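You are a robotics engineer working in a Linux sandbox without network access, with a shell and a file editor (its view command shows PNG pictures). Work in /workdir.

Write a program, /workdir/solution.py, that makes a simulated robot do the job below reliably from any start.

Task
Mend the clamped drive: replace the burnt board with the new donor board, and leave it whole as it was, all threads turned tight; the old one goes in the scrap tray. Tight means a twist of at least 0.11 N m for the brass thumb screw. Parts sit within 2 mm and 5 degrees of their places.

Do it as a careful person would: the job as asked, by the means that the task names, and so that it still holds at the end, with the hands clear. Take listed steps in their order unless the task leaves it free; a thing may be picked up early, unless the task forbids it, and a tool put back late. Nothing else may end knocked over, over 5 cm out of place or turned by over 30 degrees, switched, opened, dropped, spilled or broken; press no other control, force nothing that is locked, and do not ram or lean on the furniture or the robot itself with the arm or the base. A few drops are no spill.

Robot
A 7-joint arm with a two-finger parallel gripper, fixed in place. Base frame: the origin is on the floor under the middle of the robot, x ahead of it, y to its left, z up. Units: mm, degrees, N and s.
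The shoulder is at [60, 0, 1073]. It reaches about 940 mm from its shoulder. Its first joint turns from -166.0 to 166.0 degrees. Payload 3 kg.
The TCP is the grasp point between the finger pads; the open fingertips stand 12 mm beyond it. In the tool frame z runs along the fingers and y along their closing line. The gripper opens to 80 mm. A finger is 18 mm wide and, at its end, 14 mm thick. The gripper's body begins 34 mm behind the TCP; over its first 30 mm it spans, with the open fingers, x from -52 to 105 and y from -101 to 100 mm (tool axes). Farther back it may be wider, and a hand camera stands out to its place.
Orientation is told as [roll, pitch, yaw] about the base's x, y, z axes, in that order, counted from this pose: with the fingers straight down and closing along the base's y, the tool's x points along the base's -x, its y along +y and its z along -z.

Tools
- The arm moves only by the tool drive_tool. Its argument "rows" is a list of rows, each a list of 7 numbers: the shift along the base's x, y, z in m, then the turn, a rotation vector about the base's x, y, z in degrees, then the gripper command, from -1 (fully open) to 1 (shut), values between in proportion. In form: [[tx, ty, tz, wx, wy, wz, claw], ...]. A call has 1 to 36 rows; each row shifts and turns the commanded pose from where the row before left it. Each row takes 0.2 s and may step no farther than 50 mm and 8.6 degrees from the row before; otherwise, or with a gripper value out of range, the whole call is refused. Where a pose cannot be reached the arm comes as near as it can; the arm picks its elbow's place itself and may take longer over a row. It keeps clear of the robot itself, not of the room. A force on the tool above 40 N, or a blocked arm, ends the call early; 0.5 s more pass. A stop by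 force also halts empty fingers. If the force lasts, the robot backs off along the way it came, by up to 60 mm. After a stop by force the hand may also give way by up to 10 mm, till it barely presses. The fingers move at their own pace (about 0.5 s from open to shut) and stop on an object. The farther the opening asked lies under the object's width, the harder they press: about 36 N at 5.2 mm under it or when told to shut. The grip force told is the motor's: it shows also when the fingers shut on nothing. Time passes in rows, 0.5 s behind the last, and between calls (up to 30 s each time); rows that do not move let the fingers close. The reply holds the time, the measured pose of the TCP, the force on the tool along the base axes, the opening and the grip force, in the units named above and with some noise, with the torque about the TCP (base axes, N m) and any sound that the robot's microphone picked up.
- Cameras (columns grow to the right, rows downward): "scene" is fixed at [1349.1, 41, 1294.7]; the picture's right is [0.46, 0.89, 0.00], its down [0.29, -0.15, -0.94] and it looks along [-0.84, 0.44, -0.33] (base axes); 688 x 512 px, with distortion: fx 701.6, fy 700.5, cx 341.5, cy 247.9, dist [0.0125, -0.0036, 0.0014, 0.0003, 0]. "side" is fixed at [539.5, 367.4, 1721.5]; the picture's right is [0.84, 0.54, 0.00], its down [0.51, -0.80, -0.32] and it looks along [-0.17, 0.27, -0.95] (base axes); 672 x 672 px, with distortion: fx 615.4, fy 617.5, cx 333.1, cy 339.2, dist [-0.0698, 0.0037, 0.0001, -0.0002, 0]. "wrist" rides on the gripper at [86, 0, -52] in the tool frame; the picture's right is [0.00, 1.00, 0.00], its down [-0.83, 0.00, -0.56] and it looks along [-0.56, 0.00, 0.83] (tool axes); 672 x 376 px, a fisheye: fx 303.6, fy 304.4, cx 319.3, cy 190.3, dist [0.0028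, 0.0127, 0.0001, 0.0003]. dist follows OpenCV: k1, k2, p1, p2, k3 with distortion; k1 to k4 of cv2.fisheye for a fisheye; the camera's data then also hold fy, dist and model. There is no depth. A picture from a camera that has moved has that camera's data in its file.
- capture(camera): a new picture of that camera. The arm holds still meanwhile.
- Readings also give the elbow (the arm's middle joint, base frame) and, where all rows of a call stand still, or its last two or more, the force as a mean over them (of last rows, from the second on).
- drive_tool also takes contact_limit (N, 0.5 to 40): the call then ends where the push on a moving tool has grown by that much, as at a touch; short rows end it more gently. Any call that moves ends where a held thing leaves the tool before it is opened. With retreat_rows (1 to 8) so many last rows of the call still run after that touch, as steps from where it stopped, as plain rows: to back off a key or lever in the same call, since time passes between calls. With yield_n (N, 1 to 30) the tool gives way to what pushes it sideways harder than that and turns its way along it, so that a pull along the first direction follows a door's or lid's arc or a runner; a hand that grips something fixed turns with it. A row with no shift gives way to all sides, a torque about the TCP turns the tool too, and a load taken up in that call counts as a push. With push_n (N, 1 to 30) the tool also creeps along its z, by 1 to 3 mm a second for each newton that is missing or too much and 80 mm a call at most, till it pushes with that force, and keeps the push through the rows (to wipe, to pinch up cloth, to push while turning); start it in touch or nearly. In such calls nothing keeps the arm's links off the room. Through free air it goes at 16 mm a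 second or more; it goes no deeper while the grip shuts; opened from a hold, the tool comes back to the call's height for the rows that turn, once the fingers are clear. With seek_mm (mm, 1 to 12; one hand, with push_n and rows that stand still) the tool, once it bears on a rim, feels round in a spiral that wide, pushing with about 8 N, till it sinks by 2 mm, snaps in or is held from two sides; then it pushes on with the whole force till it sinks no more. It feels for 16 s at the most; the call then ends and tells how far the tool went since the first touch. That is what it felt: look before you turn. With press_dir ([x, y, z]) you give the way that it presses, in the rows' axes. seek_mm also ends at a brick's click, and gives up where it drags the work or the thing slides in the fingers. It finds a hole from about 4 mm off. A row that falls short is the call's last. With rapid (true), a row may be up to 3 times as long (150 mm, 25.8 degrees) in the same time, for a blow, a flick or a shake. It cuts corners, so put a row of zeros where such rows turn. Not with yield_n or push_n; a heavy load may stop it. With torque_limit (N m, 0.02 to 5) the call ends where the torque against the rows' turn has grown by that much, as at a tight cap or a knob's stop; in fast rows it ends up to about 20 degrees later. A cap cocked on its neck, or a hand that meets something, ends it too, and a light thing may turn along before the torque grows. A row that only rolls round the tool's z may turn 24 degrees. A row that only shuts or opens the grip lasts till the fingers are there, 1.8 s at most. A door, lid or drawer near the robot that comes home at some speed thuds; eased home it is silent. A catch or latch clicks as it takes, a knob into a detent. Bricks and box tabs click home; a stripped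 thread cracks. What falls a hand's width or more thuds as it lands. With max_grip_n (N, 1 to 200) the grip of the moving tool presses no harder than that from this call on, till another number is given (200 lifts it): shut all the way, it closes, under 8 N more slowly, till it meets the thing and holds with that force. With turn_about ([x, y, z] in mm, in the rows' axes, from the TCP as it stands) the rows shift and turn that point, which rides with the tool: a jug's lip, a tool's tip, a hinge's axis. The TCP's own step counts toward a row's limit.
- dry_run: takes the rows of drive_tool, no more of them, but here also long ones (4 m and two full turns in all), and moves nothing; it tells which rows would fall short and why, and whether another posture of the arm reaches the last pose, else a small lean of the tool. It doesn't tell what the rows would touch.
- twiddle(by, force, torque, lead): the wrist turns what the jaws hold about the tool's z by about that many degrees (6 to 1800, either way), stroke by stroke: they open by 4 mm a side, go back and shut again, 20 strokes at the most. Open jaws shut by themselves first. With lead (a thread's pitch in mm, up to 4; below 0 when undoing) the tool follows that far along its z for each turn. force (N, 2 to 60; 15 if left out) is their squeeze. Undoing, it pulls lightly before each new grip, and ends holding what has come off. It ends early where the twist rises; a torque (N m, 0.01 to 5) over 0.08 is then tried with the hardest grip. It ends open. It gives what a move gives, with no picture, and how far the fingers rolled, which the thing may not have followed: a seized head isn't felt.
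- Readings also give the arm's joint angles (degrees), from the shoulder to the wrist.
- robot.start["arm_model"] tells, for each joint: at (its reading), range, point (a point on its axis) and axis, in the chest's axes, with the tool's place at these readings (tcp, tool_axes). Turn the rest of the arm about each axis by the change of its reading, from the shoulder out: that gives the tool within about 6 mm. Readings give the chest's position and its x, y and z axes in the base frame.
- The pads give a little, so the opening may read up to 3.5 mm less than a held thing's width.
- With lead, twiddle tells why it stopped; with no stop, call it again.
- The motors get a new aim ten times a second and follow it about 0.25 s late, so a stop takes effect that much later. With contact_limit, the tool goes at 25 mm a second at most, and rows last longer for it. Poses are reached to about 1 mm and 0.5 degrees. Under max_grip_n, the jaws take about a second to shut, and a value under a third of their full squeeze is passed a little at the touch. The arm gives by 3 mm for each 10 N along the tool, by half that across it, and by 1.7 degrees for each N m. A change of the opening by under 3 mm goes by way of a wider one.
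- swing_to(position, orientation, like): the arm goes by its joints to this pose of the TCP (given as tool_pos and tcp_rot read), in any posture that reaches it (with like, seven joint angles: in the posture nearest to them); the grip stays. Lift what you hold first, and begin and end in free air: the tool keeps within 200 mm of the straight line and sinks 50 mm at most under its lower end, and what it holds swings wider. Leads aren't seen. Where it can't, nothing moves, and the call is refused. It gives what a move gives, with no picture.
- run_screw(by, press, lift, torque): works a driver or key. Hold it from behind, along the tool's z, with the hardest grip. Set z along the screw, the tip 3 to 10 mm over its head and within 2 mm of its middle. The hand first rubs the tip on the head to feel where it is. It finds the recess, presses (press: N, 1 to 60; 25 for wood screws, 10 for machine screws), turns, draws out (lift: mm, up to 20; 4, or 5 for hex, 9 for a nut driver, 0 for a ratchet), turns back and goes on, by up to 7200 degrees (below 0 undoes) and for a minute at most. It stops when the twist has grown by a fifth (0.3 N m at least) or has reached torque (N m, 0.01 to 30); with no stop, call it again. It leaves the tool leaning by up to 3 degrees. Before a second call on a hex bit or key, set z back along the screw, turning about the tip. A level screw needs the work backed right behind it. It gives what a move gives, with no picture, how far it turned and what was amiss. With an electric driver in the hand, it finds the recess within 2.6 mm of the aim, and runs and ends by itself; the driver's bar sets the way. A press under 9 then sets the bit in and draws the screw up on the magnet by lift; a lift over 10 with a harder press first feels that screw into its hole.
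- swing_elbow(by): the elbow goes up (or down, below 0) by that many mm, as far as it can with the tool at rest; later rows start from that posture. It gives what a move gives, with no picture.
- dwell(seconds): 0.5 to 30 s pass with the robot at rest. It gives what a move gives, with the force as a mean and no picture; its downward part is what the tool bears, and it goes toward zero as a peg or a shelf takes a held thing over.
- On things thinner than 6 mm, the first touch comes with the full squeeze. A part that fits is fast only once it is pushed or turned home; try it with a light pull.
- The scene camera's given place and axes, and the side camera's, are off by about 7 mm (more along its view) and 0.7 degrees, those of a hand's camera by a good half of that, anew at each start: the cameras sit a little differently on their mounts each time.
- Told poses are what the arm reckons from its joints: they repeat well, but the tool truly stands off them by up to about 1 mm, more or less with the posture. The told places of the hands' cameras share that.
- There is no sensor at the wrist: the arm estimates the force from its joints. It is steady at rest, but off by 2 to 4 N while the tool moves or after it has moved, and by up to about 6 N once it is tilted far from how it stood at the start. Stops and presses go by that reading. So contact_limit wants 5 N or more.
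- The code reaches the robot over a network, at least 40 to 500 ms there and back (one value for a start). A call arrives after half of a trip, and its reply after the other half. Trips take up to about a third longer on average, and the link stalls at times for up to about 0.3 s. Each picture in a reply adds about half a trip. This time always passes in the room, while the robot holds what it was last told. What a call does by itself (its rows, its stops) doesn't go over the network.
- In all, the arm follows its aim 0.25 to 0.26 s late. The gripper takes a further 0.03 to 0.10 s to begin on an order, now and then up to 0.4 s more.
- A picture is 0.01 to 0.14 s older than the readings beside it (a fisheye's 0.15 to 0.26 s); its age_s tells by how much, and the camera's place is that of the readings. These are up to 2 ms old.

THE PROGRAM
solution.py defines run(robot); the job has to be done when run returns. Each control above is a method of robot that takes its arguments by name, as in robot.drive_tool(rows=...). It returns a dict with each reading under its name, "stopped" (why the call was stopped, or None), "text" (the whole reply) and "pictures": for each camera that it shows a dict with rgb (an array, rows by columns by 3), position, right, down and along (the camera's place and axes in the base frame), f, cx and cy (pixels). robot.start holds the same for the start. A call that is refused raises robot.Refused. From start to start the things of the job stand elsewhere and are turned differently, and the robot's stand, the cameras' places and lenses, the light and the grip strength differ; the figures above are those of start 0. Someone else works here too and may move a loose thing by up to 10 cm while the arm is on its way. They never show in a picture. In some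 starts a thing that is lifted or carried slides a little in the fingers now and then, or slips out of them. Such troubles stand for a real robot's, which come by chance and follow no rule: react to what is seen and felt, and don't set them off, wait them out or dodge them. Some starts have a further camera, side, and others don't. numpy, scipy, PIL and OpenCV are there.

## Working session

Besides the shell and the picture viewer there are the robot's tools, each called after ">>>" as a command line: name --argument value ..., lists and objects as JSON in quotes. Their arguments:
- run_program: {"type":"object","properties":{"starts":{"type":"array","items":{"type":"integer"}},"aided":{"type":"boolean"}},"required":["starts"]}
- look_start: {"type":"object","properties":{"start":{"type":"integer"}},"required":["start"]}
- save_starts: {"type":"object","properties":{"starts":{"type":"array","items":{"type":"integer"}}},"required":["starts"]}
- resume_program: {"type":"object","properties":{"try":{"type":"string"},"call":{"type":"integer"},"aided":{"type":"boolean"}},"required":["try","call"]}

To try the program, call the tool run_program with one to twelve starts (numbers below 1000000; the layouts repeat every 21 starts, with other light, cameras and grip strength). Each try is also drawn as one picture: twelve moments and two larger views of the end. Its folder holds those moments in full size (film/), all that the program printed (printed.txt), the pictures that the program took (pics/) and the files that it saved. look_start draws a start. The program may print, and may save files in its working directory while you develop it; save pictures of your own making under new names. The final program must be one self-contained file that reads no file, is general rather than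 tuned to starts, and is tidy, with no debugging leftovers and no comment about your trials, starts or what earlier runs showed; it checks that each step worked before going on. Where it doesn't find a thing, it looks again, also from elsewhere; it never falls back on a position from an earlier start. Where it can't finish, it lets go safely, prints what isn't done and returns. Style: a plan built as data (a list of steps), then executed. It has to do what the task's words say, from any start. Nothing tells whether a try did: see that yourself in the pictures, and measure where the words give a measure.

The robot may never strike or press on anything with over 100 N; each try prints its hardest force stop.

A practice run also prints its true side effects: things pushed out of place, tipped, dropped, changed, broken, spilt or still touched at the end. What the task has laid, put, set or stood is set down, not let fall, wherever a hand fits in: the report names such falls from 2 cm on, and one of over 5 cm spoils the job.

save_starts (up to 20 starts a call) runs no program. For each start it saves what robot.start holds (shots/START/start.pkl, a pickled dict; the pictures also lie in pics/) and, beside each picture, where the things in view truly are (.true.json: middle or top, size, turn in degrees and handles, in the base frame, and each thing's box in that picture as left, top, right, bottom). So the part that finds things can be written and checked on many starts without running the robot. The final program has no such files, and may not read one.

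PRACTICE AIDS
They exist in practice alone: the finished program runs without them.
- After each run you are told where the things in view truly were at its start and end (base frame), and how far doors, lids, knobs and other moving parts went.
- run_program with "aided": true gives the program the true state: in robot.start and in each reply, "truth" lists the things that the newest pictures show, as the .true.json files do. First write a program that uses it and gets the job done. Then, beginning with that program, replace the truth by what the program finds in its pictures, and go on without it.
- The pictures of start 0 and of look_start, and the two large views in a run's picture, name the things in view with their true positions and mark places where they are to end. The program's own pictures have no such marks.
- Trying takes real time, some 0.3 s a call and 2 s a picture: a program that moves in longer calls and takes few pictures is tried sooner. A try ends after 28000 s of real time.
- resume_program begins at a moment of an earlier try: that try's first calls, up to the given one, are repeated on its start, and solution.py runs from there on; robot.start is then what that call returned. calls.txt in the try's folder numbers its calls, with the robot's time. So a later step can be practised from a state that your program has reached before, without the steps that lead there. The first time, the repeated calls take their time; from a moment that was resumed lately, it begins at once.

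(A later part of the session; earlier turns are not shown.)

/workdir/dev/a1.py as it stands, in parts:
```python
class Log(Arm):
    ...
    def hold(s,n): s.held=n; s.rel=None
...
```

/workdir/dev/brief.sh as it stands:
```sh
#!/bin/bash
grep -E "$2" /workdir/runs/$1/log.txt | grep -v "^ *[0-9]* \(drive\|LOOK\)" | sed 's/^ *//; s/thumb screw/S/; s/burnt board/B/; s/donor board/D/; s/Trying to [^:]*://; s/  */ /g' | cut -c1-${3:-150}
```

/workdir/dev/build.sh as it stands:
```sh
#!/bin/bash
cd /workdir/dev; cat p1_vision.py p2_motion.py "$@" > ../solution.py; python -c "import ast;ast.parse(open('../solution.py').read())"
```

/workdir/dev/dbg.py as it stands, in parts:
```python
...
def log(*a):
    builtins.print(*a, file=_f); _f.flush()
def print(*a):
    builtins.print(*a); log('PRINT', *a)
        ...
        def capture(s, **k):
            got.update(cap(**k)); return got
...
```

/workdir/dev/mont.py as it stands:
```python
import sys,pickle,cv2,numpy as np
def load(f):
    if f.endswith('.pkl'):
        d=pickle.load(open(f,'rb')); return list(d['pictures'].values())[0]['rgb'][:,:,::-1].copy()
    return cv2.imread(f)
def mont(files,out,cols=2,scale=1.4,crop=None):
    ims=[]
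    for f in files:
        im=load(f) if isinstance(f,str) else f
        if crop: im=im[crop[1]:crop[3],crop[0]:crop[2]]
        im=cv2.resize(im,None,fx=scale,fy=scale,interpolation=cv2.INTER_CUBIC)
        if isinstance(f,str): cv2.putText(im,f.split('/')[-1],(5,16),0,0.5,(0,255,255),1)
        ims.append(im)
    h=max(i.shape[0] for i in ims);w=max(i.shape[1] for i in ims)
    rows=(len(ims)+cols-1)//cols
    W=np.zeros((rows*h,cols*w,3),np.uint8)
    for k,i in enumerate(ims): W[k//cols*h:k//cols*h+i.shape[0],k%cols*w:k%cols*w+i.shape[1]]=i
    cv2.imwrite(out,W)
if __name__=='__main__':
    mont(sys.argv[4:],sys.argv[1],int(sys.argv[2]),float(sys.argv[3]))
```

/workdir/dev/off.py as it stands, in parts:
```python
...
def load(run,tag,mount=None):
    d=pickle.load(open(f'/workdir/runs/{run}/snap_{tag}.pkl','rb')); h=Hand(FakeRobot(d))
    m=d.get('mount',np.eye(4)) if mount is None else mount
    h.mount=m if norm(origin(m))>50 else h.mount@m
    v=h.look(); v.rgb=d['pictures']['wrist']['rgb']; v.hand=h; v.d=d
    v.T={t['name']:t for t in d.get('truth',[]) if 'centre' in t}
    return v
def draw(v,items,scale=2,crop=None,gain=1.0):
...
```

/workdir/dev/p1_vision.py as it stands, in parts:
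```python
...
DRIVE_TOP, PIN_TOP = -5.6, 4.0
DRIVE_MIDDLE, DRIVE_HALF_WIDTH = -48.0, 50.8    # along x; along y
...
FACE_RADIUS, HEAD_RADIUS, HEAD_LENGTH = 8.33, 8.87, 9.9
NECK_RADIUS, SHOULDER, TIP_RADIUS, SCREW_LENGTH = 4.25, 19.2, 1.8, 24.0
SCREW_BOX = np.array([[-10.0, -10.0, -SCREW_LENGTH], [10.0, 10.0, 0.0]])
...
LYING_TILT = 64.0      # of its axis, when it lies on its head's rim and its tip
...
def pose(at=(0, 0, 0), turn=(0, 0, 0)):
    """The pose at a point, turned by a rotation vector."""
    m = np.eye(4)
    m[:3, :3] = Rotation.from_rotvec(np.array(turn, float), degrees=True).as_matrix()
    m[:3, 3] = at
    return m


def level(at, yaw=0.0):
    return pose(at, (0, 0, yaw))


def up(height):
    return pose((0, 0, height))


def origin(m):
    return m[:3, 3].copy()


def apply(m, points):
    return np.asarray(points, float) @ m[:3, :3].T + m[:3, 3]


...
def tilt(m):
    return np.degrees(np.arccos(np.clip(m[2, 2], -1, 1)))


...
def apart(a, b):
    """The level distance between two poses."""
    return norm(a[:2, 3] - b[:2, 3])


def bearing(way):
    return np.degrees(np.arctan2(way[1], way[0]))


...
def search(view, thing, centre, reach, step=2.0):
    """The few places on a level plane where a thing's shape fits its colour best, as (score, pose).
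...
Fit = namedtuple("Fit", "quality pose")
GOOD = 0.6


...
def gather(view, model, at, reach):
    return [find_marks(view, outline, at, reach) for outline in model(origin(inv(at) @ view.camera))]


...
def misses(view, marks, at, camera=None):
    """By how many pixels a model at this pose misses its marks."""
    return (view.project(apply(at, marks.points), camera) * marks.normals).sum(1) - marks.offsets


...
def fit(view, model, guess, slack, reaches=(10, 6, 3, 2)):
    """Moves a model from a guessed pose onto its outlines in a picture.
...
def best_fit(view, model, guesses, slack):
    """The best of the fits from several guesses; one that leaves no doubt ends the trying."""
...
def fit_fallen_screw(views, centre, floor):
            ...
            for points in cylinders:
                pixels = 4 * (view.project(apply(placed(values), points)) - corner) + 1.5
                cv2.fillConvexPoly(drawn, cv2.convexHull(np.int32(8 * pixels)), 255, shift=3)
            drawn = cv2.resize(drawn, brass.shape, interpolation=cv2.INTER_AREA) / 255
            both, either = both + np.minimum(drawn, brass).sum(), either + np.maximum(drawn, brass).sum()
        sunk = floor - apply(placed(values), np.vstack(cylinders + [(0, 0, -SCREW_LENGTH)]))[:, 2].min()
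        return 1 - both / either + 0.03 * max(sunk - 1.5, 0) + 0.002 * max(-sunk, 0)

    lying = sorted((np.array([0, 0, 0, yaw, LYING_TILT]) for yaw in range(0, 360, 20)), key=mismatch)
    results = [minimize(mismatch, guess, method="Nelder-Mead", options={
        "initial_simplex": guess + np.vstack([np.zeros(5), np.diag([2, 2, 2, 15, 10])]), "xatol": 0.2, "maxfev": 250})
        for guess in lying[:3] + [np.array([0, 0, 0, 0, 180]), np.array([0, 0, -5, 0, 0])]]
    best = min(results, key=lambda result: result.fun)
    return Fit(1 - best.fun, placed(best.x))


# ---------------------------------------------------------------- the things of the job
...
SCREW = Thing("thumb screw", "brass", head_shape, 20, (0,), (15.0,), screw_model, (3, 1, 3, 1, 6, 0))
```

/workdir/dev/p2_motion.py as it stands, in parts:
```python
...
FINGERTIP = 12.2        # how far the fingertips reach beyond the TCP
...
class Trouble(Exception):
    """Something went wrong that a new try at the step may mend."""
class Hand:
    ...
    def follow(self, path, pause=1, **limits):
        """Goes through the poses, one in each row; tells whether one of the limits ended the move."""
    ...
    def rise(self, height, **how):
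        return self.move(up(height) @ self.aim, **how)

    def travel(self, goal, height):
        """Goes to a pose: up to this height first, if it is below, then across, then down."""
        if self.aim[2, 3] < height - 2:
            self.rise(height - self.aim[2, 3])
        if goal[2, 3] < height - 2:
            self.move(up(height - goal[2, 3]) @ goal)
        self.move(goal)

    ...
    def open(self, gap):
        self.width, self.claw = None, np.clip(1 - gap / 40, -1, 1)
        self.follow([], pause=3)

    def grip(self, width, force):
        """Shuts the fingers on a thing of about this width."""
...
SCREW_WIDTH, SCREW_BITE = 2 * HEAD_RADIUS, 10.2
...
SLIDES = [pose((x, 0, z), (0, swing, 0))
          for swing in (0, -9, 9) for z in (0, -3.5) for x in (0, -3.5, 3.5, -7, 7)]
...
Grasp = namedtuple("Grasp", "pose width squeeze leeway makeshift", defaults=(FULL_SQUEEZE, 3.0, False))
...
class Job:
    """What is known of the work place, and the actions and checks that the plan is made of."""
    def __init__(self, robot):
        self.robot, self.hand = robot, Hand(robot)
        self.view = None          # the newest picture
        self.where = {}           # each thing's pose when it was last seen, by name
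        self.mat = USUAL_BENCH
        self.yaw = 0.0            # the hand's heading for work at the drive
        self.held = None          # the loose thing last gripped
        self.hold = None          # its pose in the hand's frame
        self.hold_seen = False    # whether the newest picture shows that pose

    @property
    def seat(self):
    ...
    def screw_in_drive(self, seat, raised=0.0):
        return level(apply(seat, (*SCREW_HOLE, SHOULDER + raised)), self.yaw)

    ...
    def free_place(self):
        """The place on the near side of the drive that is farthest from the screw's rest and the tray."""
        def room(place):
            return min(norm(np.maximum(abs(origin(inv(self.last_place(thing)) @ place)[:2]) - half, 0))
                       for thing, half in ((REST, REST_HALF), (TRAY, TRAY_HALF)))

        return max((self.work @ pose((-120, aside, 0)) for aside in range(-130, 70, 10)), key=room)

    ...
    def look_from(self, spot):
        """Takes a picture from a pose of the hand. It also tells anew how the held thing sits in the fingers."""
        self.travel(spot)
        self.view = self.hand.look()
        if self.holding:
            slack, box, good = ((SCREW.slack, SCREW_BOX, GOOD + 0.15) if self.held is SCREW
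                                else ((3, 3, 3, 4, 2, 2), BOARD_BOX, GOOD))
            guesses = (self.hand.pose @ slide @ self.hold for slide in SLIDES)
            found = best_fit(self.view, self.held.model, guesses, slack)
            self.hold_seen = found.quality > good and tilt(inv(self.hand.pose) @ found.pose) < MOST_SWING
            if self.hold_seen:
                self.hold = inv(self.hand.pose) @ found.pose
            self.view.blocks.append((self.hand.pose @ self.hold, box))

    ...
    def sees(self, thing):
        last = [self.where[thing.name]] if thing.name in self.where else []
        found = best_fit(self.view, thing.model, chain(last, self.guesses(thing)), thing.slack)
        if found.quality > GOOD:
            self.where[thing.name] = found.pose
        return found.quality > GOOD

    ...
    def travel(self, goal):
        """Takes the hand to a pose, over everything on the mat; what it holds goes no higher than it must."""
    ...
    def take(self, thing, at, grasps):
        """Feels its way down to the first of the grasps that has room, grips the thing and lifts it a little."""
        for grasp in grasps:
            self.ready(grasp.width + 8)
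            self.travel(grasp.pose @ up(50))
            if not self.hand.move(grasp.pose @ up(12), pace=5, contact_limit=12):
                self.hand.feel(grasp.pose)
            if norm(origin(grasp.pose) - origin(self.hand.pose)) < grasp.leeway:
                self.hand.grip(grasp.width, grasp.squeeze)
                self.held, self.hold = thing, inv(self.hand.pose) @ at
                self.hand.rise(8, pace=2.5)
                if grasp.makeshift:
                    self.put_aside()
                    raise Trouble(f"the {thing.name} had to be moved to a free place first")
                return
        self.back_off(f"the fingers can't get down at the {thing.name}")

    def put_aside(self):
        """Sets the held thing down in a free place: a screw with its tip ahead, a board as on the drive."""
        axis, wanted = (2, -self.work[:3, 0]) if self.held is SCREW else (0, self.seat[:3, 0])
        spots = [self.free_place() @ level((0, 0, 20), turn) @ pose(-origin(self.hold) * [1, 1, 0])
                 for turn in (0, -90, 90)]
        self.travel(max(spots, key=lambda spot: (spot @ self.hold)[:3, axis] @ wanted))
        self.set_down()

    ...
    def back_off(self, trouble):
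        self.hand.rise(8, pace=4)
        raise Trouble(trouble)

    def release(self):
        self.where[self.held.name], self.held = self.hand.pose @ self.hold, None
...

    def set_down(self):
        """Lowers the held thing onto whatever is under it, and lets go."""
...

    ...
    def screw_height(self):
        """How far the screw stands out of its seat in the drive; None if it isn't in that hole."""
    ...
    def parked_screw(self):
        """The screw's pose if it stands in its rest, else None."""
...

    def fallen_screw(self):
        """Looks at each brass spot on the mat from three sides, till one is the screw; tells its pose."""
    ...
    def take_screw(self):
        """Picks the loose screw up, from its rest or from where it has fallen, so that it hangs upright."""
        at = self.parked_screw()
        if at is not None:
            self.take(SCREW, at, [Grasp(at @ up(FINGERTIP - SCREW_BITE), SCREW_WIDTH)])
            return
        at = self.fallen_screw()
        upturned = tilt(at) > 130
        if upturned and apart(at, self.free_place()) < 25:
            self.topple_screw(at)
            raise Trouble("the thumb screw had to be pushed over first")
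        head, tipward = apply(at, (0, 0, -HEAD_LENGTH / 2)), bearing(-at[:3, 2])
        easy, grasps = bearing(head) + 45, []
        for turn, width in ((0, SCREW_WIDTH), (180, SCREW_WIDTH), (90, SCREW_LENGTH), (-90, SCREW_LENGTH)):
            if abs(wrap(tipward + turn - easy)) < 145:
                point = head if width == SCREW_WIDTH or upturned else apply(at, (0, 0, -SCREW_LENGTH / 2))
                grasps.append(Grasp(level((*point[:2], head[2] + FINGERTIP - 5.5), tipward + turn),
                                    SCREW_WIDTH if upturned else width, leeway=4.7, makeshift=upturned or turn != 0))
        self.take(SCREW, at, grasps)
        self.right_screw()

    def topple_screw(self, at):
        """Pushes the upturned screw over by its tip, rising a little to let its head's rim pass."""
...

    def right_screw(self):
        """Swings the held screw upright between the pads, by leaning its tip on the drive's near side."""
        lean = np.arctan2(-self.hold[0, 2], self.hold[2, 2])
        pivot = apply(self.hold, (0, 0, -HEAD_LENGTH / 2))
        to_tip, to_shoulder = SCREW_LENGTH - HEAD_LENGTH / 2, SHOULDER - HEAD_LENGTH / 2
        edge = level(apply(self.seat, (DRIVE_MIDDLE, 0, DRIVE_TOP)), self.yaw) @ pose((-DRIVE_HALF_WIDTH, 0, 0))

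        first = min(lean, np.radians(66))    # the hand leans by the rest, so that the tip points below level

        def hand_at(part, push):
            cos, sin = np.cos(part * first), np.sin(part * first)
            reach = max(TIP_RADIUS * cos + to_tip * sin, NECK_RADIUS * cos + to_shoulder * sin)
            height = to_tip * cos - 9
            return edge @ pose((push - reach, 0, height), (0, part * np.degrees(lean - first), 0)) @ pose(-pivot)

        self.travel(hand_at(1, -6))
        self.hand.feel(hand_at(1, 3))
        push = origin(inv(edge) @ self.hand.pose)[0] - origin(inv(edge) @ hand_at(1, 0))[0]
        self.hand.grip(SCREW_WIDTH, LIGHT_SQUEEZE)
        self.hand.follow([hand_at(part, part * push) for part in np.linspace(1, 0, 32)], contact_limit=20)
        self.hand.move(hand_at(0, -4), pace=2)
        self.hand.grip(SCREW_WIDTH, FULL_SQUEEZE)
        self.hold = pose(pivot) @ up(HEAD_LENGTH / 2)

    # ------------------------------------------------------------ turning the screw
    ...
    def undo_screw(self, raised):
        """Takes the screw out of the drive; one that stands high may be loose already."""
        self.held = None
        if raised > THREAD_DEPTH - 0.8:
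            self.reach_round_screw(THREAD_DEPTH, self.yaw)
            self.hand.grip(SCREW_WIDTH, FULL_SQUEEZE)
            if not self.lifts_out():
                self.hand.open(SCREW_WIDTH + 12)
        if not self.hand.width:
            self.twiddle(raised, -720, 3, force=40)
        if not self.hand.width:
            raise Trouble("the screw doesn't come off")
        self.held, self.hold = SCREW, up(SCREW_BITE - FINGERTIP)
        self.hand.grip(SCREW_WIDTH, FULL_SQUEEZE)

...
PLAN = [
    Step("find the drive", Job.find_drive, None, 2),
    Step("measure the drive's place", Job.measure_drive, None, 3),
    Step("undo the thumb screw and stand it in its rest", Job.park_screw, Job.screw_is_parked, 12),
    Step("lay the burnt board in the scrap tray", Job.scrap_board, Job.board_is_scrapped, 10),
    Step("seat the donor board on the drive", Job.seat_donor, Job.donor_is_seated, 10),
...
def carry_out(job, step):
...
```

```bash
cd /workdir/dev; python - <<'EOF'
s=open('p1_vision.py').read()
s=s.replace('GOOD = 0.6\n','GOOD, SURE = 0.6, 0.72    # qualities of a fit\n')
old=s[s.index('    lying = sorted((np.array([0, 0, 0, yaw'):s.index('    return Fit(1 - best.fun')]
new='''    lying = sorted((np.array([0, 0, 0, yaw, LYING_TILT]) for yaw in range(0, 360, 20)), key=mismatch)
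    standing = [np.array([0, 0, 0, 0, 180]), np.array([0, 0, -5, 0, 0])]
    simplex = np.vstack([np.zeros(5), np.diag([2, 2, 2, 15, 10])])
    results = [minimize(mismatch, guess, method="Nelder-Mead",
                        options={"initial_simplex": guess + simplex, "xatol": 0.2, "maxfev": 250})
               for guess in lying[:3] + standing]
    best = min(results, key=lambda result: result.fun)
'''
s=s.replace(old,new)
open('p1_vision.py','w').write(s)

s=open('p2_motion.py').read()
s=s.replace('((SCREW.slack, SCREW_BOX, GOOD + 0.15) if self.held is SCREW','((SCREW.slack, SCREW_BOX, SURE) if self.held is SCREW')
s=s.replace('''                    if found.quality > GOOD:
                        return found.pose
        raise Trouble("the thumb screw is not''','''                    if found.quality > SURE:
                        return found.pose
        raise Trouble("the thumb screw is not''')
s=s.replace('''            if norm(origin(grasp.pose) - origin(self.hand.pose)) < grasp.leeway:
                self.hand.grip(grasp.width, grasp.squeeze)
                self.held, self.hold = thing, inv(self.hand.pose) @ at
                self.hand.rise(8, pace=2.5)
                if grasp.makeshift:
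''','''            short = norm(origin(grasp.pose) - origin(self.hand.pose))
            if short < grasp.leeway:
                self.hand.grip(grasp.width, grasp.squeeze)
                self.held, self.hold = thing, inv(self.hand.pose) @ at
                self.hand.rise(8, pace=2.5)
                if grasp.makeshift or short > 2.4:
''')
old=s[s.index('        at = self.parked_screw()\n        if at is not None:'):s.index('        easy, grasps = bearing(head) + 45')]
new='''        at = self.parked_screw()
        at = self.fallen_screw() if at is None else at
        head, tipward, upturned = apply(at, (0, 0, -HEAD_LENGTH / 2)), bearing(-at[:3, 2]), tilt(at) > 130
        if tilt(at) < 25:
            at = level(head, self.yaw) @ up(HEAD_LENGTH / 2)
            self.take(SCREW, at, [Grasp(at @ up(FINGERTIP - SCREW_BITE), SCREW_WIDTH)])
            return
        if upturned and apart(at, self.free_place()) < 25:
            self.topple_screw(at)
            raise Trouble("the thumb screw had to be pushed over first")
'''
s=s.replace(old,new)
old=s[s.index('        lean = np.arctan2(-self.hold[0, 2], self.hold[2, 2])'):s.index('        self.travel(hand_at(1, -6))')]
new='''        lean = min(np.degrees(np.arctan2(-self.hold[0, 2], self.hold[2, 2])), 90)
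        pitch = np.clip(lean - 66, 0, 18)    # the hand's, so that the tip points well below level
        pivot = apply(self.hold, (0, 0, -HEAD_LENGTH / 2))
        to_tip, to_shoulder = SCREW_LENGTH - HEAD_LENGTH / 2, SHOULDER - HEAD_LENGTH / 2
        edge = level(apply(self.seat, (DRIVE_MIDDLE, 0, DRIVE_TOP)), self.yaw) @ pose((-DRIVE_HALF_WIDTH, 0, 0))

        def hand_at(part, push):
            """The hand's pose where that part of the swing is left, pushed on by so much toward the drive."""
            angle = np.radians(part * (lean - pitch))
            cos, sin = np.cos(angle), np.sin(angle)
            reach = max(TIP_RADIUS * cos + to_tip * sin, NECK_RADIUS * cos + to_shoulder * sin)
            return edge @ pose((push - reach, 0, to_tip * cos - 9), (0, part * pitch, 0)) @ pose(-pivot)

'''
s=s.replace(old,new)
s=s.replace('''        self.hand.follow([hand_at(part, part * push) for part in np.linspace(1, 0, 32)], contact_limit=20)
''','''        swing = [hand_at(part, part * push + (1 - part) * 1.2) for part in np.linspace(1, 0, 32)]
        self.hand.follow(swing, contact_limit=20)
''')
open('p2_motion.py','w').write(s)
EOF
cat > x6.py <<'EOF'

def run(robot):
    job = Job(robot); h = job.hand; rng = np.random.default_rng(int(robot.start['tool_pos'][0]))
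    carry_out(job, PLAN[0]); carry_out(job, PLAN[1]); job.undo_screw(job.screw_height())
    def t(tag):
        s = [t for t in robot.capture(camera='wrist')['truth'] if t['name'] == 'brass thumb screw']
        if s: log('      TRUE', tag, apply(inv(h.pose), s[0]['centre']), 'tilt', s[0]['tilt'])
    for cycle in range(6):
        if job.holding:
            if cycle % 3 == 1: job.put_aside()
            else:
                job.travel(job.free_place() @ level((rng.uniform(0, 25), rng.uniform(-20, 20), 25), rng.uniform(-60, 60)) @ pose(turn=(rng.uniform(-8, 8), rng.uniform(-15, 15), 0))); job.release()
        log('CYCLE', cycle)
        for _ in range(5):
            try:
                job.take_screw(); job.look_from(up(12) @ job.screw_in_drive(job.seat, 12) @ inv(job.hold)); t('end'); break
            except Trouble as e: log('PRINT', e)
EOF
./build.sh dbg.py x6.py
```

```text
(no output)
```

>>> run_program --starts '[32,33]' --aided true

```text
start 32: the program ran to its end; ended at 789 s after 435 calls; force stops 0; side effects: swap screw is still touched; picture: runs/035_start32/film.png
truly, at the start (base frame, mm): donor board middle [225.0, 494.0, 770.0], turned -3.0 degrees; brass thumb screw middle [447.0, 633.0, 795.0], turned 0.0 degrees; burnt board middle [445.0, 635.0, 790.0], turned 0.0 degrees; scrap tray top [577.0, 540.0, 756.0], turned 0.0 degrees; board rest middle [225.0, 494.0, 759.0], turned -3.0 degrees; screw rest middle [380.0, 490.0, 759.0], turned 0.0 degrees; blue corner bumper middle [-20.0, 506.0, 758.0], turned 4.0 degrees; ribbed case lid middle [55.0, 635.0, 758.0], turned 12.0 degrees; blue corner bumper middle [-70.0, 500.0, 758.0], turned 95.0 degrees
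truly, at the end (base frame, mm): donor board middle [225.0, 494.0, 770.0], turned -3.0 degrees; brass thumb screw middle [447.0, 632.0, 819.0], turned 89.0 degrees; burnt board middle [445.0, 635.0, 790.0], turned 0.0 degrees; scrap tray top [577.0, 540.0, 756.0], turned 0.0 degrees; screw rest middle [380.0, 490.0, 759.0], turned 0.0 degrees; scrap tray middle [577.0, 540.0, 763.0], turned 0.0 degrees; board rest middle [225.0, 494.0, 759.0], turned -3.0 degrees; yellow cloth middle [733.0, 564.0, 768.0], its own corners [[815.0, 545.0, 757.0], [756.0, 509.0, 751.0], [668.0, 481.0, 757.0], [737.0, 695.0, 751.0]], 35% lying open; leaflet middle [377.0, 949.0, 883.0], turned -5.0 degrees; ribbed case lid middle [55.0, 635.0, 758.0], turned 12.0 degrees

start 33: the program crashed; ended at 603 s after 248 calls; force stops 0; side effects: none; picture: runs/035_start33/film.png
truly, at the start (base frame, mm): donor board middle [170.0, 609.0, 770.0], turned 2.0 degrees; brass thumb screw middle [397.0, 683.0, 795.0], turned 0.0 degrees; burnt board middle [395.0, 685.0, 790.0], turned 0.0 degrees; scrap tray top [527.0, 590.0, 756.0], turned 0.0 degrees; screw rest middle [330.0, 540.0, 759.0], turned 0.0 degrees; scrap tray middle [527.0, 590.0, 763.0], turned 0.0 degrees; board rest middle [170.0, 609.0, 759.0], turned 2.0 degrees
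truly, at the end (base frame, mm): donor board middle [170.0, 609.0, 770.0], turned 2.0 degrees; brass thumb screw middle [398.0, 562.0, 764.0], turned -157.0 degrees; burnt board middle [395.0, 685.0, 790.0], turned -1.0 degrees; scrap tray top [527.0, 590.0, 756.0], turned 0.0 degrees; screw rest middle [330.0, 540.0, 759.0], turned 0.0 degrees; scrap tray middle [527.0, 590.0, 763.0], turned 0.0 degrees; board rest middle [170.0, 609.0, 759.0], turned 2.0 degrees; yellow cloth middle [683.0, 615.0, 768.0], its own corners [[764.0, 595.0, 757.0], [705.0, 560.0, 751.0], [618.0, 531.0, 757.0], [687.0, 745.0, 751.0]], 35% lying open; ribbed case lid middle [5.0, 685.0, 758.0], turned 12.0 degrees
Traceback (most recent call last):
  File "solution.py", line 1256, in run
    job.travel(job.free_place() @ level((rng.uniform(0, 25), rng.uniform(-20, 20), 25), rng.uniform(-60, 60)) @ pose(turn=(rng.uniform(-8, 8), rng.uniform(-15, 15), 0))); job.release()
    ~~~~~~~~~~^^^^^^^^^^^^^^^^^^^^^^^^^^^^^^^^^^^^^^^^^^^^^^^^^^^^^^^^^^^^^^^^^^^^^^^^^^^^^^^^^^^^^^^^^^^^^^^^^^^^^^^^^^^^^^^^^^^^^^^^^^^^^^^^^^^^^^^^^^^^^^^^^^^^^^^^^^^
  File "solution.py", line 756, in travel
    self.hand.travel(goal, height)
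    ~~~~~~~~~~~~~~~~^^^^^^^^^^^^^^
  File "solution.py", line 567, in travel
    self.move(up(height - goal[2, 3]) @ goal)
    ~~~~~~~~~^^^^^^^^^^^^^^^^^^^^^^^^^^^^^^^^
  File "solution.py", line 557, in move
    return self.follow([spun(at, origin(at), spin * number / count) for number, at in enumerate(path, 1)], **limits)
           ~~~~~~~~~~~^^^^^^^^^^^^^^^^^^^^^^^^^^^^^^^^^^^^^^^^^^^^^^^^^^^^^^^^^^^^^^^^^^^^^^^^^^^^^^^^^^^^^^^^^^^^^^
  File "solution.py", line 538, in follow
    stopped = self.call("drive_tool", rows=rows[first:first + 36], **limits)
  File "solution.py", line 1195, in _c
    return _call(self, control, **args)
  File "solution.py", line 529, in call
    raise Trouble("it slipped out of the fingers")
<run_path>.Trouble: it slipped out of the fingers
```

```bash
cd /workdir/dev; for s in 32 33; do ./brief.sh 035_start$s 'CYCLE|FALLEN|TRUE end|HOLD |PRINT' 170 | sed 's/FALLEN 3 \[[^]]*\]/F/; s/ at \[.*//'; done; tail -n 22 ../runs/035_start33/log.txt | cut -c1-200
```

```text
CYCLE 0
F q0.85 [415.13 541.36 763.48] y13.4 t176.4 axis 13 true [416.0, 541.0, 764.0] y116 t180
PRINT the S had to be moved to a free place first
F q0.86 [463.52 513.35 763.67] y57.2 t168.9 axis 57 true [465.0, 514.0, 764.0] y13 t180
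PRINT the S had to be pushed over first
F q0.90 [464.41 535.64 759.78] y-91.3 t95.3 axis -91 true [465.0, 535.0, 761.0] y-1 t90
HOLD S False q0.62 [-0.19 0.16 -2.53] [0. 0. 0.]
TRUE end [ -0.82 -0.78 -11.6 ] tilt 13
CYCLE 1
F q0.86 [464.35 480.64 763.79] y28.3 t173.9 axis 28 true [466.0, 481.0, 764.0] y17 t180
PRINT the S had to be moved to a free place first
F q0.84 [463.11 514.97 763.75] y10.9 t178.1 axis 11 true [464.0, 515.0, 764.0] y-102 t180
PRINT the S had to be pushed over first
F q0.94 [461.25 539.76 757.44] y-85.9 t62.4 axis -86 true [462.0, 539.0, 759.0] y131 t64
HOLD S False q0.61 [ 0.32 0.06 -1.85] [0. 0. 0.]
TRUE end [ -0.36 -0.44 -11.3 ] tilt 11
CYCLE 2
F q0.84 [449.33 536.81 764.19] y8.2 t177.5 axis 8 true [451.0, 537.0, 764.0] y86 t180
PRINT the S had to be moved to a free place first
F q0.85 [463.25 512.64 763.22] y68.6 t167.1 axis 69 true [465.0, 513.0, 764.0] y-13 t180
PRINT the S had to be pushed over first
F q0.93 [467.3 538. 758.2] y-98.5 t63.3 axis -98 true [468.0, 538.0, 759.0] y-6 t64
HOLD S True q0.79 [-1.11 0.09 -1.26] [-0. -4.51 0.1 ]
TRUE end [ -0.43 -0.96 -11.5 ] tilt 5
CYCLE 3
F q0.86 [444.39 499.41 763.47] y72.4 t166.6 axis 72 true [446.0, 500.0, 764.0] y-43 t180
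PRINT the S had to be pushed over first
F q0.90 [446.37 521.98 760.32] y-94.2 t95.2 axis -94 true [447.0, 521.0, 761.0] y-4 t90
HOLD S True q0.72 [-1.76 0.13 -0.62] [ 0. -1.51 -0.27]
TRUE end [ -2.02 -0.14 -11.4 ] tilt 2
CYCLE 4
F q0.92 [464.64 515.74 763.65] y-109.0 t11.1 axis -109 true [465.0, 514.0, 764.0] y39 t0
HOLD S True q0.76 [ 1.04 0.15 -3. ] [-0.04 0.39 -0.58]
TRUE end [ 0.45 -0.57 -14.4 ] tilt 1
CYCLE 5
F q0.85 [449.37 500.38 764.05] y9.1 t177.1 axis 9 true [450.0, 500.0, 764.0] y-91 t180
PRINT the S had to be pushed over first
F q0.93 [450.19 525.05 758.56] y-92.3 t61.4 axis -92 true [451.0, 525.0, 759.0] y88 t64
HOLD S True q0.75 [-2.06 0.09 -2.49] [ 0.02 -5.52 -0.39]
TRUE end [ -1.32 -0.13 -13. ] tilt 6
CYCLE 0
F q0.86 [388.92 572.72 763.83] y96.9 t165.9 axis 97 true [389.0, 574.0, 764.0] y-118 t180
PRINT it slipped out of the fingers
F q0.86 [409.27 563.61 764.95] y94.5 t165.8 axis 95 true [409.0, 566.0, 764.0] y144 t180
PRINT the S had to be pushed over first
F q0.92 [411.79 590.19 758.26] y-89.9 t62.4 axis -90 true [412.0, 590.0, 759.0] y-170 t64
HOLD S True q0.88 [-3.43 0.01 -1.49] [-0.01 -8.86 0.1 ]
TRUE end [ -2.1 0.4 -12.1] tilt 9
CYCLE 1
F q0.44 [623.56 545.4 765.65] y82.1 t27.9 axis 82 true [419.0, 533.0, 764.0] y174 t180
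FALLEN 2 [ 46.76 711.85 765.06] q0.39 [ 49.77 698.58 763.64] y100.4 t107.5 axis 100 true [419.0, 533.0, 764.0] y174 t180
F q0.84 [419.13 532.79 764.37] y10.3 t177.5 axis -170 true [419.0, 533.0, 764.0] y174 t180
PRINT the S had to be moved to a free place first
F q0.86 [415.26 563.9 764.53] y92.5 t169.7 axis 92 true [415.0, 565.0, 764.0] y-106 t180
PRINT the S had to be pushed over first
F q0.93 [414.89 590.13 757.57] y-90.0 t62.3 axis -90 true [415.0, 590.0, 759.0] y126 t64
HOLD S False q0.66 [ 0.08 0.3 -1.9 ] [0. 0. 0.]
TRUE end [ -0.9 0.04 -11.2 ] tilt 11
CYCLE 2
F q0.92 [412.71 572.14 758. ] y-168.0 t66.9 axis -168 true [412.0, 572.0, 759.0] y75 t64
HOLD S True q0.87 [-3.1 -0.07 -3.41] [ 0. -5.75 -0.05]
TRUE end [ -2.37 0.9 -13.99] tilt 6
226 drive take<take_screw t558 [406.1, 570.5, 831.7] [0.1, 0.0, 12.0] g 25.6 F [0.8, -1.6, 1.7] Mz 0.06  
227 drive take<take_screw t560 [406.3, 570.9, 817.2] [0.1, 0.0, 12.1] g 25.6 F [0.1, -1.4, 2.3] Mz 0.05  
228 drive take<take_screw t562 [406.3, 571.0, 779.6] [0.1, 0.0, 12.1] g 25.6 F [-0.2, -2.7, 3.3] Mz 0.04  
229 drive feel<take<take_screw t565 [406.6, 571.0, 768.3] [0.1, 0.0, 12.1] g 25.6 F [-0.3, -2.5, 2.4] Mz -0.02  
230 drive grip<take<take_screw t568 [406.6, 571.0, 768.3] [0.1, -0.1, 12.1] g 16.6 F [0.3, -2.7, 2.5] Mz 0.0  
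231 drive rise<take<take_screw t570 [406.5, 570.8, 775.5] [0.1, 0.0, 12.1] g 16.6 F [0.8, -1.5, -1.7] Mz -0.16  
232 drive rise<right_screw<take_screw t571 [406.5, 570.2, 813.6] [0.1, 0.0, 12.0] g 16.6 F [0.5, -3.4, -0.4] Mz -0.05  
233 drive right_screw<take_screw t574 [346.6, 610.2, 813.0] [-0.2, 0.6, 90.1] g 16.6 F [2.3, -3.6, 0.5] Mz 0.02  
234 drive right_screw<take_screw t576 [346.3, 610.5, 788.0] [0.0, 1.0, 90.0] g 16.6 F [0.5, -3.0, 0.9] Mz -0.07  
235 drive feel<right_screw<take_screw t578 [346.8, 617.3, 787.7] [0.0, 1.0, 90.0] g 16.6 F [0.2, -6.5, 1.7] Mz -0.12 stopped in row 6: the force on the tool changed by as much as was aske 
236 drive feel<right_screw<take_screw t579 [347.3, 617.5, 787.3] [0.0, 1.3, 90.0] g 16.6 F [-0.3, -10.9, 2.4] Mz -0.05  
237 drive grip<right_screw<take_screw t582 [347.6, 617.6, 787.7] [-0.1, 1.1, 90.0] g 17.1 F [0.3, -8.4, 2.5] Mz -0.02  
238 drive right_screw<take_screw t589 [347.1, 630.9, 799.5] [0.1, 0.1, 89.7] g 17.2 F [-0.5, -10.4, 1.8] Mz -0.08  
239 drive right_screw<take_screw t591 [346.1, 628.0, 799.3] [0.1, -0.2, 90.0] g 17.2 F [1.4, -3.6, 0.0] Mz 0.07  
240 drive grip<right_screw<take_screw t593 [346.2, 627.9, 799.2] [0.1, -0.2, 90.5] g 16.8 F [0.9, -3.3, 1.8] Mz 0.07  
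241 drive rise<look_from t595 [345.9, 627.9, 822.9] [0.1, -0.2, 90.5] g 16.8 F [-0.3, -2.6, -0.2] Mz -0.1  
242 drive look_from t596 [396.9, 683.3, 833.0] [0.0, -0.3, 90.0] g 16.8 F [0.0, -2.8, 1.2] Mz -0.04  
243 LOOK look_from
      HOLD thumb screw True q0.87 [-3.1  -0.07 -3.41] [ 0.   -5.75 -0.05] at [396.98 681.48 817.64] y90.0 t6.0 true [396.0, 681.0, 819.0] y132 t6
      TRUE end [ -2.37   0.9  -13.99] tilt 6
245 drive open t603 [421.1, 566.4, 823.7] [-7.7, -4.6, 50.4] g 27.0 F [1.4, -2.9, 1.3] Mz -0.08  
245 drive  t603 [421.1, 566.4, 823.7] [-7.7, -4.6, 50.4] g 27.0 F [1.4, -2.9, 1.3] Mz -0.08  
```

```bash
cd /workdir/dev; cat > t25.py <<'EOF'
exec(open('/workdir/dev/off.py').read())
import re
ims=[]
for run in ('035_start32','035_start33','033_start24'):
    L=open(f'/workdir/runs/{run}/log.txt').read().split('\n')
    for i,l in enumerate(L):
        m=re.search(r'TRUE end \[([^\]]*)\] tilt (\d+)',l)
        if not m: continue
        tag=int(L[i-2].split()[0]); v=load(run,'%03d'%tag); c=np.array(m[1].split(),float); t=int(m[2])
        if t>30: continue
        g=pose(c+[-0.6,0.4,0],(0,-t,0))@up(12)
        f=fit(v,screw_model,v.hand.pose@g,SCREW.slack); h=inv(v.hand.pose)@f.pose
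        sh=[round(float(np.mean((abs(misses(v,p,f.pose))<1.3)&(p.weights>0.15))),2) for p in gather(v,screw_model,f.pose,3) if len(p.points)>=4]
        print(run,tag,re.search(r'q[\d.]+',L[i-1])[0],'q%.2f'%f.quality,origin(h),'%.1f/%d'%(tilt(h),t),sh)
        ims.append(draw(v,[(screw_model,f.pose)],scale=3,crop=(90,90),gain=1.2))
mont(ims,'/workdir/pics/m.png',5,0.9)
EOF
python t25.py
```

```text
035_start32 122 q0.62 q0.31 [-4.83  0.23 -0.32] 15.7/13 [1.0, 0.5, 0.14, 0.29, 0.88]
035_start32 207 q0.61 q0.61 [-1.63  0.16 -0.38] 9.7/11 [1.0, 0.69, 0.57, 0.57, 0.88]
035_start32 289 q0.79 q0.75 [-1.2   0.07 -1.21] 4.6/5 [1.0, 0.88, 1.0, 0.43, 0.94]
035_start32 344 q0.72 q0.72 [-1.9   0.14 -0.54] 1.6/2 [1.0, 0.88, 0.71, 0.57, 1.0]
035_start32 374 q0.76 q0.76 [ 1.01  0.15 -2.98] 0.7/1 [1.0, 1.0, 1.0, 0.29, 1.0]
035_start32 429 q0.75 q0.70 [-2.36  0.11 -2.32] 5.6/6 [1.0, 0.81, 0.71, 0.57, 1.0]
035_start33 108 q0.88 q0.81 [-4.48  0.06 -1.3 ] 12.0/9 [1.0, 0.44, 1.0, 1.0, 1.0]
035_start33 207 q0.66 q0.36 [-4.12  0.08  0.03] 14.3/11 [1.0, 0.38, 0.29, 0.43, 1.0]
035_start33 243 q0.87 q0.87 [-3.26 -0.05 -3.32] 5.9/6 [1.0, 0.75, 1.0, 0.86, 1.0]
033_start24 113 q0.86 q0.86 [-1.51  0.22 -1.91] 0.6/1 [1.0, 1.0, 1.0, 0.57, 1.0]
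033_start24 200 q0.81 q0.79 [-3.53  0.28 -6.41] 8.2/9 [1.0, 0.69, 1.0, 1.0, 0.69]
033_start24 287 q0.75 q0.75 [-2.53  0.3  -2.03] 6.4/7 [1.0, 0.81, 1.0, 0.43, 1.0]
033_start24 488 q0.58 q0.58 [-1.56  0.16 -0.09] 9.8/10 [1.0, 0.88, 0.71, 0.14, 0.88]
033_start24 596 q0.79 q0.79 [-2.77  0.2  -1.84] 5.3/6 [1.0, 0.81, 1.0, 0.57, 1.0]
033_start24 682 q0.75 q0.73 [-1.94  0.21 -2.1 ] 2.7/3 [1.0, 0.88, 1.0, 0.43, 0.88]
```

View /workdir/pics/m.png

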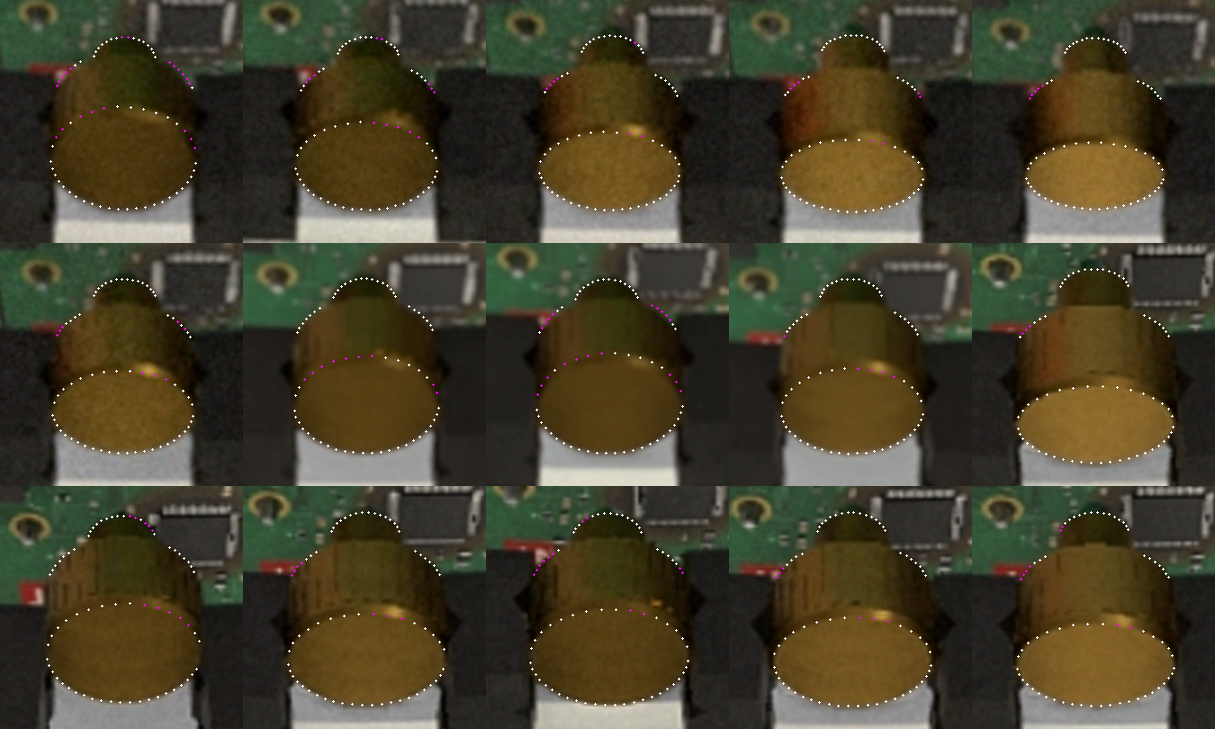

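```bash
cd /workdir/dev; python - <<'EOF'
s=open('p1_vision.py').read()
s=s.replace('GOOD, SURE = 0.6, 0.72 ','GOOD, SURE = 0.6, 0.7 ')
open('p1_vision.py','w').write(s)
s=open('p2_motion.py').read()
s=s.replace('to_tip * cos - 9)','to_tip * cos - 10.5)')
s=s.replace('(1 - part) * 1.2)','(1 - part) * 2.4)')
s=s.replace('''        self.hold = pose(pivot) @ up(HEAD_LENGTH / 2)
''','''        self.hold = pose(pivot) @ pose((-2, 0, HEAD_LENGTH / 2 + 1))    # the swing also slides it a little
''')
s=s.replace('''        self.hold_seen = False    # whether the newest picture shows that pose
''','''        self.hold_seen = False    # whether the newest picture shows that pose
        self.misses = 0           # how often it has missed its place since it was gripped
''')
s=s.replace('''                self.held, self.hold = thing, inv(self.hand.pose) @ at
''','''                self.held, self.hold, self.misses = thing, inv(self.hand.pose) @ at, 0
''')
s=s.replace('''        self.hand.rise(8, pace=4)
        raise Trouble(trouble)
''','''        """Rises from a failed try; a thing that keeps missing its place is set down to be gripped anew."""
        self.hand.rise(8, pace=4)
        self.misses += 1
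        if self.holding and self.misses >= 3:
            self.put_aside()
        raise Trouble(trouble)
''')
s=s.replace('''        self.held, self.hold = SCREW, up(SCREW_BITE - FINGERTIP)
''','''        self.held, self.hold, self.misses = SCREW, up(SCREW_BITE - FINGERTIP), 0
''')
open('p2_motion.py','w').write(s)
EOF
cat > x6.py <<'EOF'

def run(robot):
    job = Job(robot); h = job.hand; rng = np.random.default_rng(int(robot.start['tool_pos'][0]))
    carry_out(job, PLAN[0]); carry_out(job, PLAN[1]); job.undo_screw(job.screw_height())
    def t(tag):
        s = [t for t in robot.capture(camera='wrist')['truth'] if t['name'] == 'brass thumb screw']
        if s: log('      TRUE', tag, apply(inv(h.pose), s[0]['centre']), 'tilt', s[0]['tilt'])
    for cycle in range(6):
        try:
            if job.holding:
                job.travel(job.free_place() @ level((rng.uniform(0, 15), rng.uniform(-10, 10), 2), rng.uniform(-40, 40)) @ pose(turn=(0, -25, 0))); job.set_down()
        except Trouble as e: log('PRINT', e)
        log('CYCLE', cycle)
        for _ in range(5):
            try:
                job.take_screw(); job.look_from(up(12) @ job.screw_in_drive(job.seat, 12) @ inv(job.hold)); t('end'); break
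            except Trouble as e: log('PRINT', e)
EOF
./build.sh dbg.py x6.py
```

```text
(no output)
```

>>> run_program --starts '[32,33]' --aided true

```text
start 32: the program ran to its end; ended at 537 s after 267 calls; force stops 0; side effects: swap screw is still touched; picture: runs/036_start32/film.png
truly, at the start (base frame, mm): donor board middle [225.0, 494.0, 770.0], turned -3.0 degrees; brass thumb screw middle [447.0, 633.0, 795.0], turned 0.0 degrees; burnt board middle [445.0, 635.0, 790.0], turned 0.0 degrees; scrap tray top [577.0, 540.0, 756.0], turned 0.0 degrees; board rest middle [225.0, 494.0, 759.0], turned -3.0 degrees; screw rest middle [380.0, 490.0, 759.0], turned 0.0 degrees; blue corner bumper middle [-20.0, 506.0, 758.0], turned 4.0 degrees; ribbed case lid middle [55.0, 635.0, 758.0], turned 12.0 degrees; blue corner bumper middle [-70.0, 500.0, 758.0], turned 95.0 degrees
truly, at the end (base frame, mm): donor board middle [225.0, 494.0, 770.0], turned -3.0 degrees; brass thumb screw middle [447.0, 633.0, 819.0], turned 4.0 degrees; burnt board middle [445.0, 635.0, 790.0], turned -1.0 degrees; scrap tray top [577.0, 540.0, 756.0], turned 0.0 degrees; screw rest middle [380.0, 490.0, 759.0], turned 0.0 degrees; scrap tray middle [577.0, 540.0, 763.0], turned 0.0 degrees; board rest middle [225.0, 494.0, 759.0], turned -3.0 degrees; yellow cloth middle [733.0, 564.0, 768.0], its own corners [[815.0, 545.0, 757.0], [756.0, 509.0, 751.0], [668.0, 481.0, 757.0], [737.0, 695.0, 751.0]], 35% lying open; leaflet middle [377.0, 949.0, 883.0], turned -5.0 degrees; ribbed case lid middle [55.0, 635.0, 758.0], turned 12.0 degrees

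start 33: the program ran to its end; ended at 636 s after 268 calls; force stops 0; side effects: swap screw is still touched; picture: runs/036_start33/film.png
truly, at the start (base frame, mm): donor board middle [170.0, 609.0, 770.0], turned 2.0 degrees; brass thumb screw middle [397.0, 683.0, 795.0], turned 0.0 degrees; burnt board middle [395.0, 685.0, 790.0], turned 0.0 degrees; scrap tray top [527.0, 590.0, 756.0], turned 0.0 degrees; screw rest middle [330.0, 540.0, 759.0], turned 0.0 degrees; scrap tray middle [527.0, 590.0, 763.0], turned 0.0 degrees; board rest middle [170.0, 609.0, 759.0], turned 2.0 degrees
truly, at the end (base frame, mm): donor board middle [170.0, 609.0, 770.0], turned 2.0 degrees; brass thumb screw middle [396.0, 685.0, 819.0], turned -29.0 degrees; burnt board middle [395.0, 685.0, 790.0], turned -1.0 degrees; scrap tray top [527.0, 590.0, 756.0], turned 0.0 degrees; screw rest middle [330.0, 540.0, 759.0], turned 0.0 degrees; scrap tray middle [527.0, 590.0, 763.0], turned 0.0 degrees; board rest middle [170.0, 609.0, 759.0], turned 2.0 degrees; yellow cloth middle [683.0, 615.0, 768.0], its own corners [[764.0, 595.0, 757.0], [705.0, 560.0, 751.0], [618.0, 531.0, 757.0], [687.0, 745.0, 751.0]], 35% lying open; leaflet middle [322.0, 1018.0, 883.0], turned 5.0 degrees; ribbed case lid middle [5.0, 685.0, 758.0], turned 12.0 degrees
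```

```bash
cd /workdir/dev; for s in 32 33; do ./brief.sh 036_start$s 'CYCLE|FALLEN|TRUE end|HOLD |PRINT' 170 | sed 's/FALLEN 3 \[[^]]*\]/F/; s/ at \[.*//'; done
```

```text
CYCLE 0
F q0.90 [453.26 529.15 758.27] y-58.5 t63.0 axis -59 true [455.0, 529.0, 759.0] y34 t64
HOLD S True q0.85 [-3.62 0.23 -3.09] [ 0.01 -5.94 -0.2 ]
TRUE end [ -2.65 -0.08 -14.39] tilt 7
CYCLE 1
F q0.88 [457.12 511.12 760.54] y-57.6 t92.4 axis -58 true [459.0, 511.0, 761.0] y33 t90
HOLD S True q0.79 [-3.23 0.27 -0.36] [ 0.02 -7.34 -0.27]
TRUE end [ -2.3 -0.22 -11. ] tilt 7
CYCLE 2
F q0.88 [463.99 509.99 760.42] y-117.0 t96.6 axis -117 true [465.0, 510.0, 761.0] y-26 t90
HOLD S True q0.79 [-2.81 0.24 -0.53] [-0. -4.47 0.01]
TRUE end [ -1.9 -0.31 -11. ] tilt 5
CYCLE 3
F q0.90 [462.03 521.73 760.42] y-96.3 t95.9 axis -96 true [463.0, 521.0, 761.0] y-5 t90
HOLD S True q0.75 [-2.88 0.28 -0.33] [ 0. -7.91 -0.01]
TRUE end [ -2.43 -0.46 -10.69] tilt 9
CYCLE 4
F q0.93 [463.25 516.22 758.24] y-101.5 t63.0 axis -102 true [464.0, 516.0, 759.0] y-10 t64
HOLD S False q0.58 [-1.84 0.57 -1.41] [0. 0. 0.]
TRUE end [ -1.68 -0.11 -12.9 ] tilt 2
CYCLE 5
F q0.93 [465.04 520.42 758.04] y76.4 t61.5 axis -104 true [466.0, 520.0, 759.0] y-11 t64
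HOLD S True q0.81 [-0.78 0.23 -1.46] [-0. 0.05 -0.08]
TRUE end [ -1.1 -0.21 -12. ] tilt 0
CYCLE 0
F q0.93 [417.09 577.41 758.3 ] y-103.2 t63.4 axis -103 true [417.0, 577.0, 759.0] y-16 t64
HOLD S True q0.75 [-3.36 0.12 -2.12] [-0. -6.88 0.07]
TRUE end [ -1.77 0.25 -13.69] tilt 7
CYCLE 1
F q0.95 [420.39 567.99 757.92] y-94.4 t63.1 axis -94 true [420.0, 568.0, 759.0] y-16 t64
HOLD S False q0.60 [-1.81 0.4 -1.15] [0. 0. 0.]
TRUE end [ -0.82 0.18 -10. ] tilt 8
CYCLE 2
F q0.92 [425.22 569.85 758.77] y-129.0 t64.6 axis -129 true [425.0, 570.0, 759.0] y-53 t64
HOLD S True q0.82 [-1.29 -0.01 -1.02] [ 0. -0.81 -0.14]
TRUE end [ -1.3 -0.52 -12.6 ] tilt 1
CYCLE 3
F q0.94 [424.34 567.31 758.29] y-99.9 t62.3 axis -100 true [424.0, 567.0, 759.0] y-26 t64
HOLD S True q0.71 [ 0.65 0.05 -1.27] [-0. 0.52 -0.2 ]
TRUE end [ -0.03 -0.1 -12.9 ] tilt 1
CYCLE 4
F q0.94 [424.64 567.66 758.2 ] y-101.3 t63.7 axis -101 true [425.0, 567.0, 759.0] y-26 t64
HOLD S True q0.81 [-0.73 0.06 -0.5 ] [-0. 1.14 -0.06]
TRUE end [ -1.68 0.22 -12.1 ] tilt 1
CYCLE 5
F q0.94 [425.32 565.4 758.42] y-71.3 t62.2 axis -71 true [425.0, 565.0, 759.0] y5 t64
HOLD S False q0.60 [-2.25 -0.26 -1.84] [0. 0. 0.]
TRUE end [ 0.03 0.6 -13.8 ] tilt 2
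```

```bash
cd /workdir/dev; cat > t26.py <<'EOF'
exec(open('/workdir/dev/off.py').read())
import re
C=[]
for run in sorted(os.path.basename(r) for r in glob.glob('/workdir/runs/0[23]*')):
    if not os.path.exists(f'/workdir/runs/{run}/log.txt'): continue
    L=open(f'/workdir/runs/{run}/log.txt').read().split('\n')
    for i,l in enumerate(L):
        m=re.search(r'HOLD thumb screw (\w+) q([\d.]+) \[([^\]]*)\] \[([^\]]*)\].*true \[([^\]]*)\] y\S+ t(\d+)',l)
        if m and ' LOOK ' in L[i-1]:
            C.append((run,int(L[i-1].split()[0]),float(m[2]),np.array(m[3].split(),float),np.array(m[4].split(),float),int(m[6]),np.array(m[5].split(','),float)))
print(len(C))
import random; random.seed(1)
C=[c for c in C if c[2]<0.8]+random.sample([c for c in C if c[2]>=0.8],50)
res=[]
for run,tag,q,at,e,t,true in C:
    try: v=load(run,'%03d'%tag)
    except Exception as ex: continue
    hold=pose(at,(0,e[1],0)); r,g,b=cv2.split(v.layers['rgb']); row=[]
    for lay in (r-b,np.minimum(r,1.3*g)-b,np.minimum(r,1.6*g)-b,(r+g)/2-b-0.5*abs(r-1.3*g)):
        v.layers['brass']=lay
        f=best_fit(v,screw_model,(v.hand.pose@s@hold for s in SLIDES),SCREW.slack)
        row+= [f.quality, 99 if f.pose is None else abs(tilt(f.pose)-t)]
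    res.append((run[:3]+run[9:],tag,t,row))
A=np.array([r[3] for r in res]); T=np.array([r[2] for r in res])
ok=T<16
print(len(res),ok.sum())
for k in range(4):
    q,e=A[:,2*k],A[:,2*k+1]
    print(k,'true q pct',np.percentile(q[ok],[0,5,10,25,50]),'n<.7',(q[ok]<.7).sum(),'n<.6',(q[ok]<.6).sum(),'tilt err>3.5 with q>.6',((e>3.5)&(q>.6)&ok).sum(),'false q',np.sort(q[~ok&(e>6)])[::-1][:8])
EOF
time python t26.py
```

```text
262
185 90
0 true q pct [0.48 0.54 0.6  0.69 0.79] n<.7 25 n<.6 8 tilt err>3.5 with q>.6 10 false q [0.91 0.88 0.88 0.87 0.86 0.85 0.83 0.83]
1 true q pct [0.51 0.57 0.65 0.69 0.81] n<.7 25 n<.6 6 tilt err>3.5 with q>.6 10 false q [1.   0.88 0.85 0.84 0.83 0.83 0.83 0.81]
2 true q pct [0.48 0.54 0.6  0.69 0.8 ] n<.7 24 n<.6 8 tilt err>3.5 with q>.6 9 false q [0.91 0.88 0.87 0.86 0.85 0.83 0.8  0.8 ]
3 true q pct [0.52 0.59 0.65 0.72 0.82] n<.7 22 n<.6 5 tilt err>3.5 with q>.6 11 false q [0.89 0.88 0.85 0.84 0.83 0.83 0.83 0.83]
real	5m27.942s
user	5m24.889s
sys	0m0.271s
```

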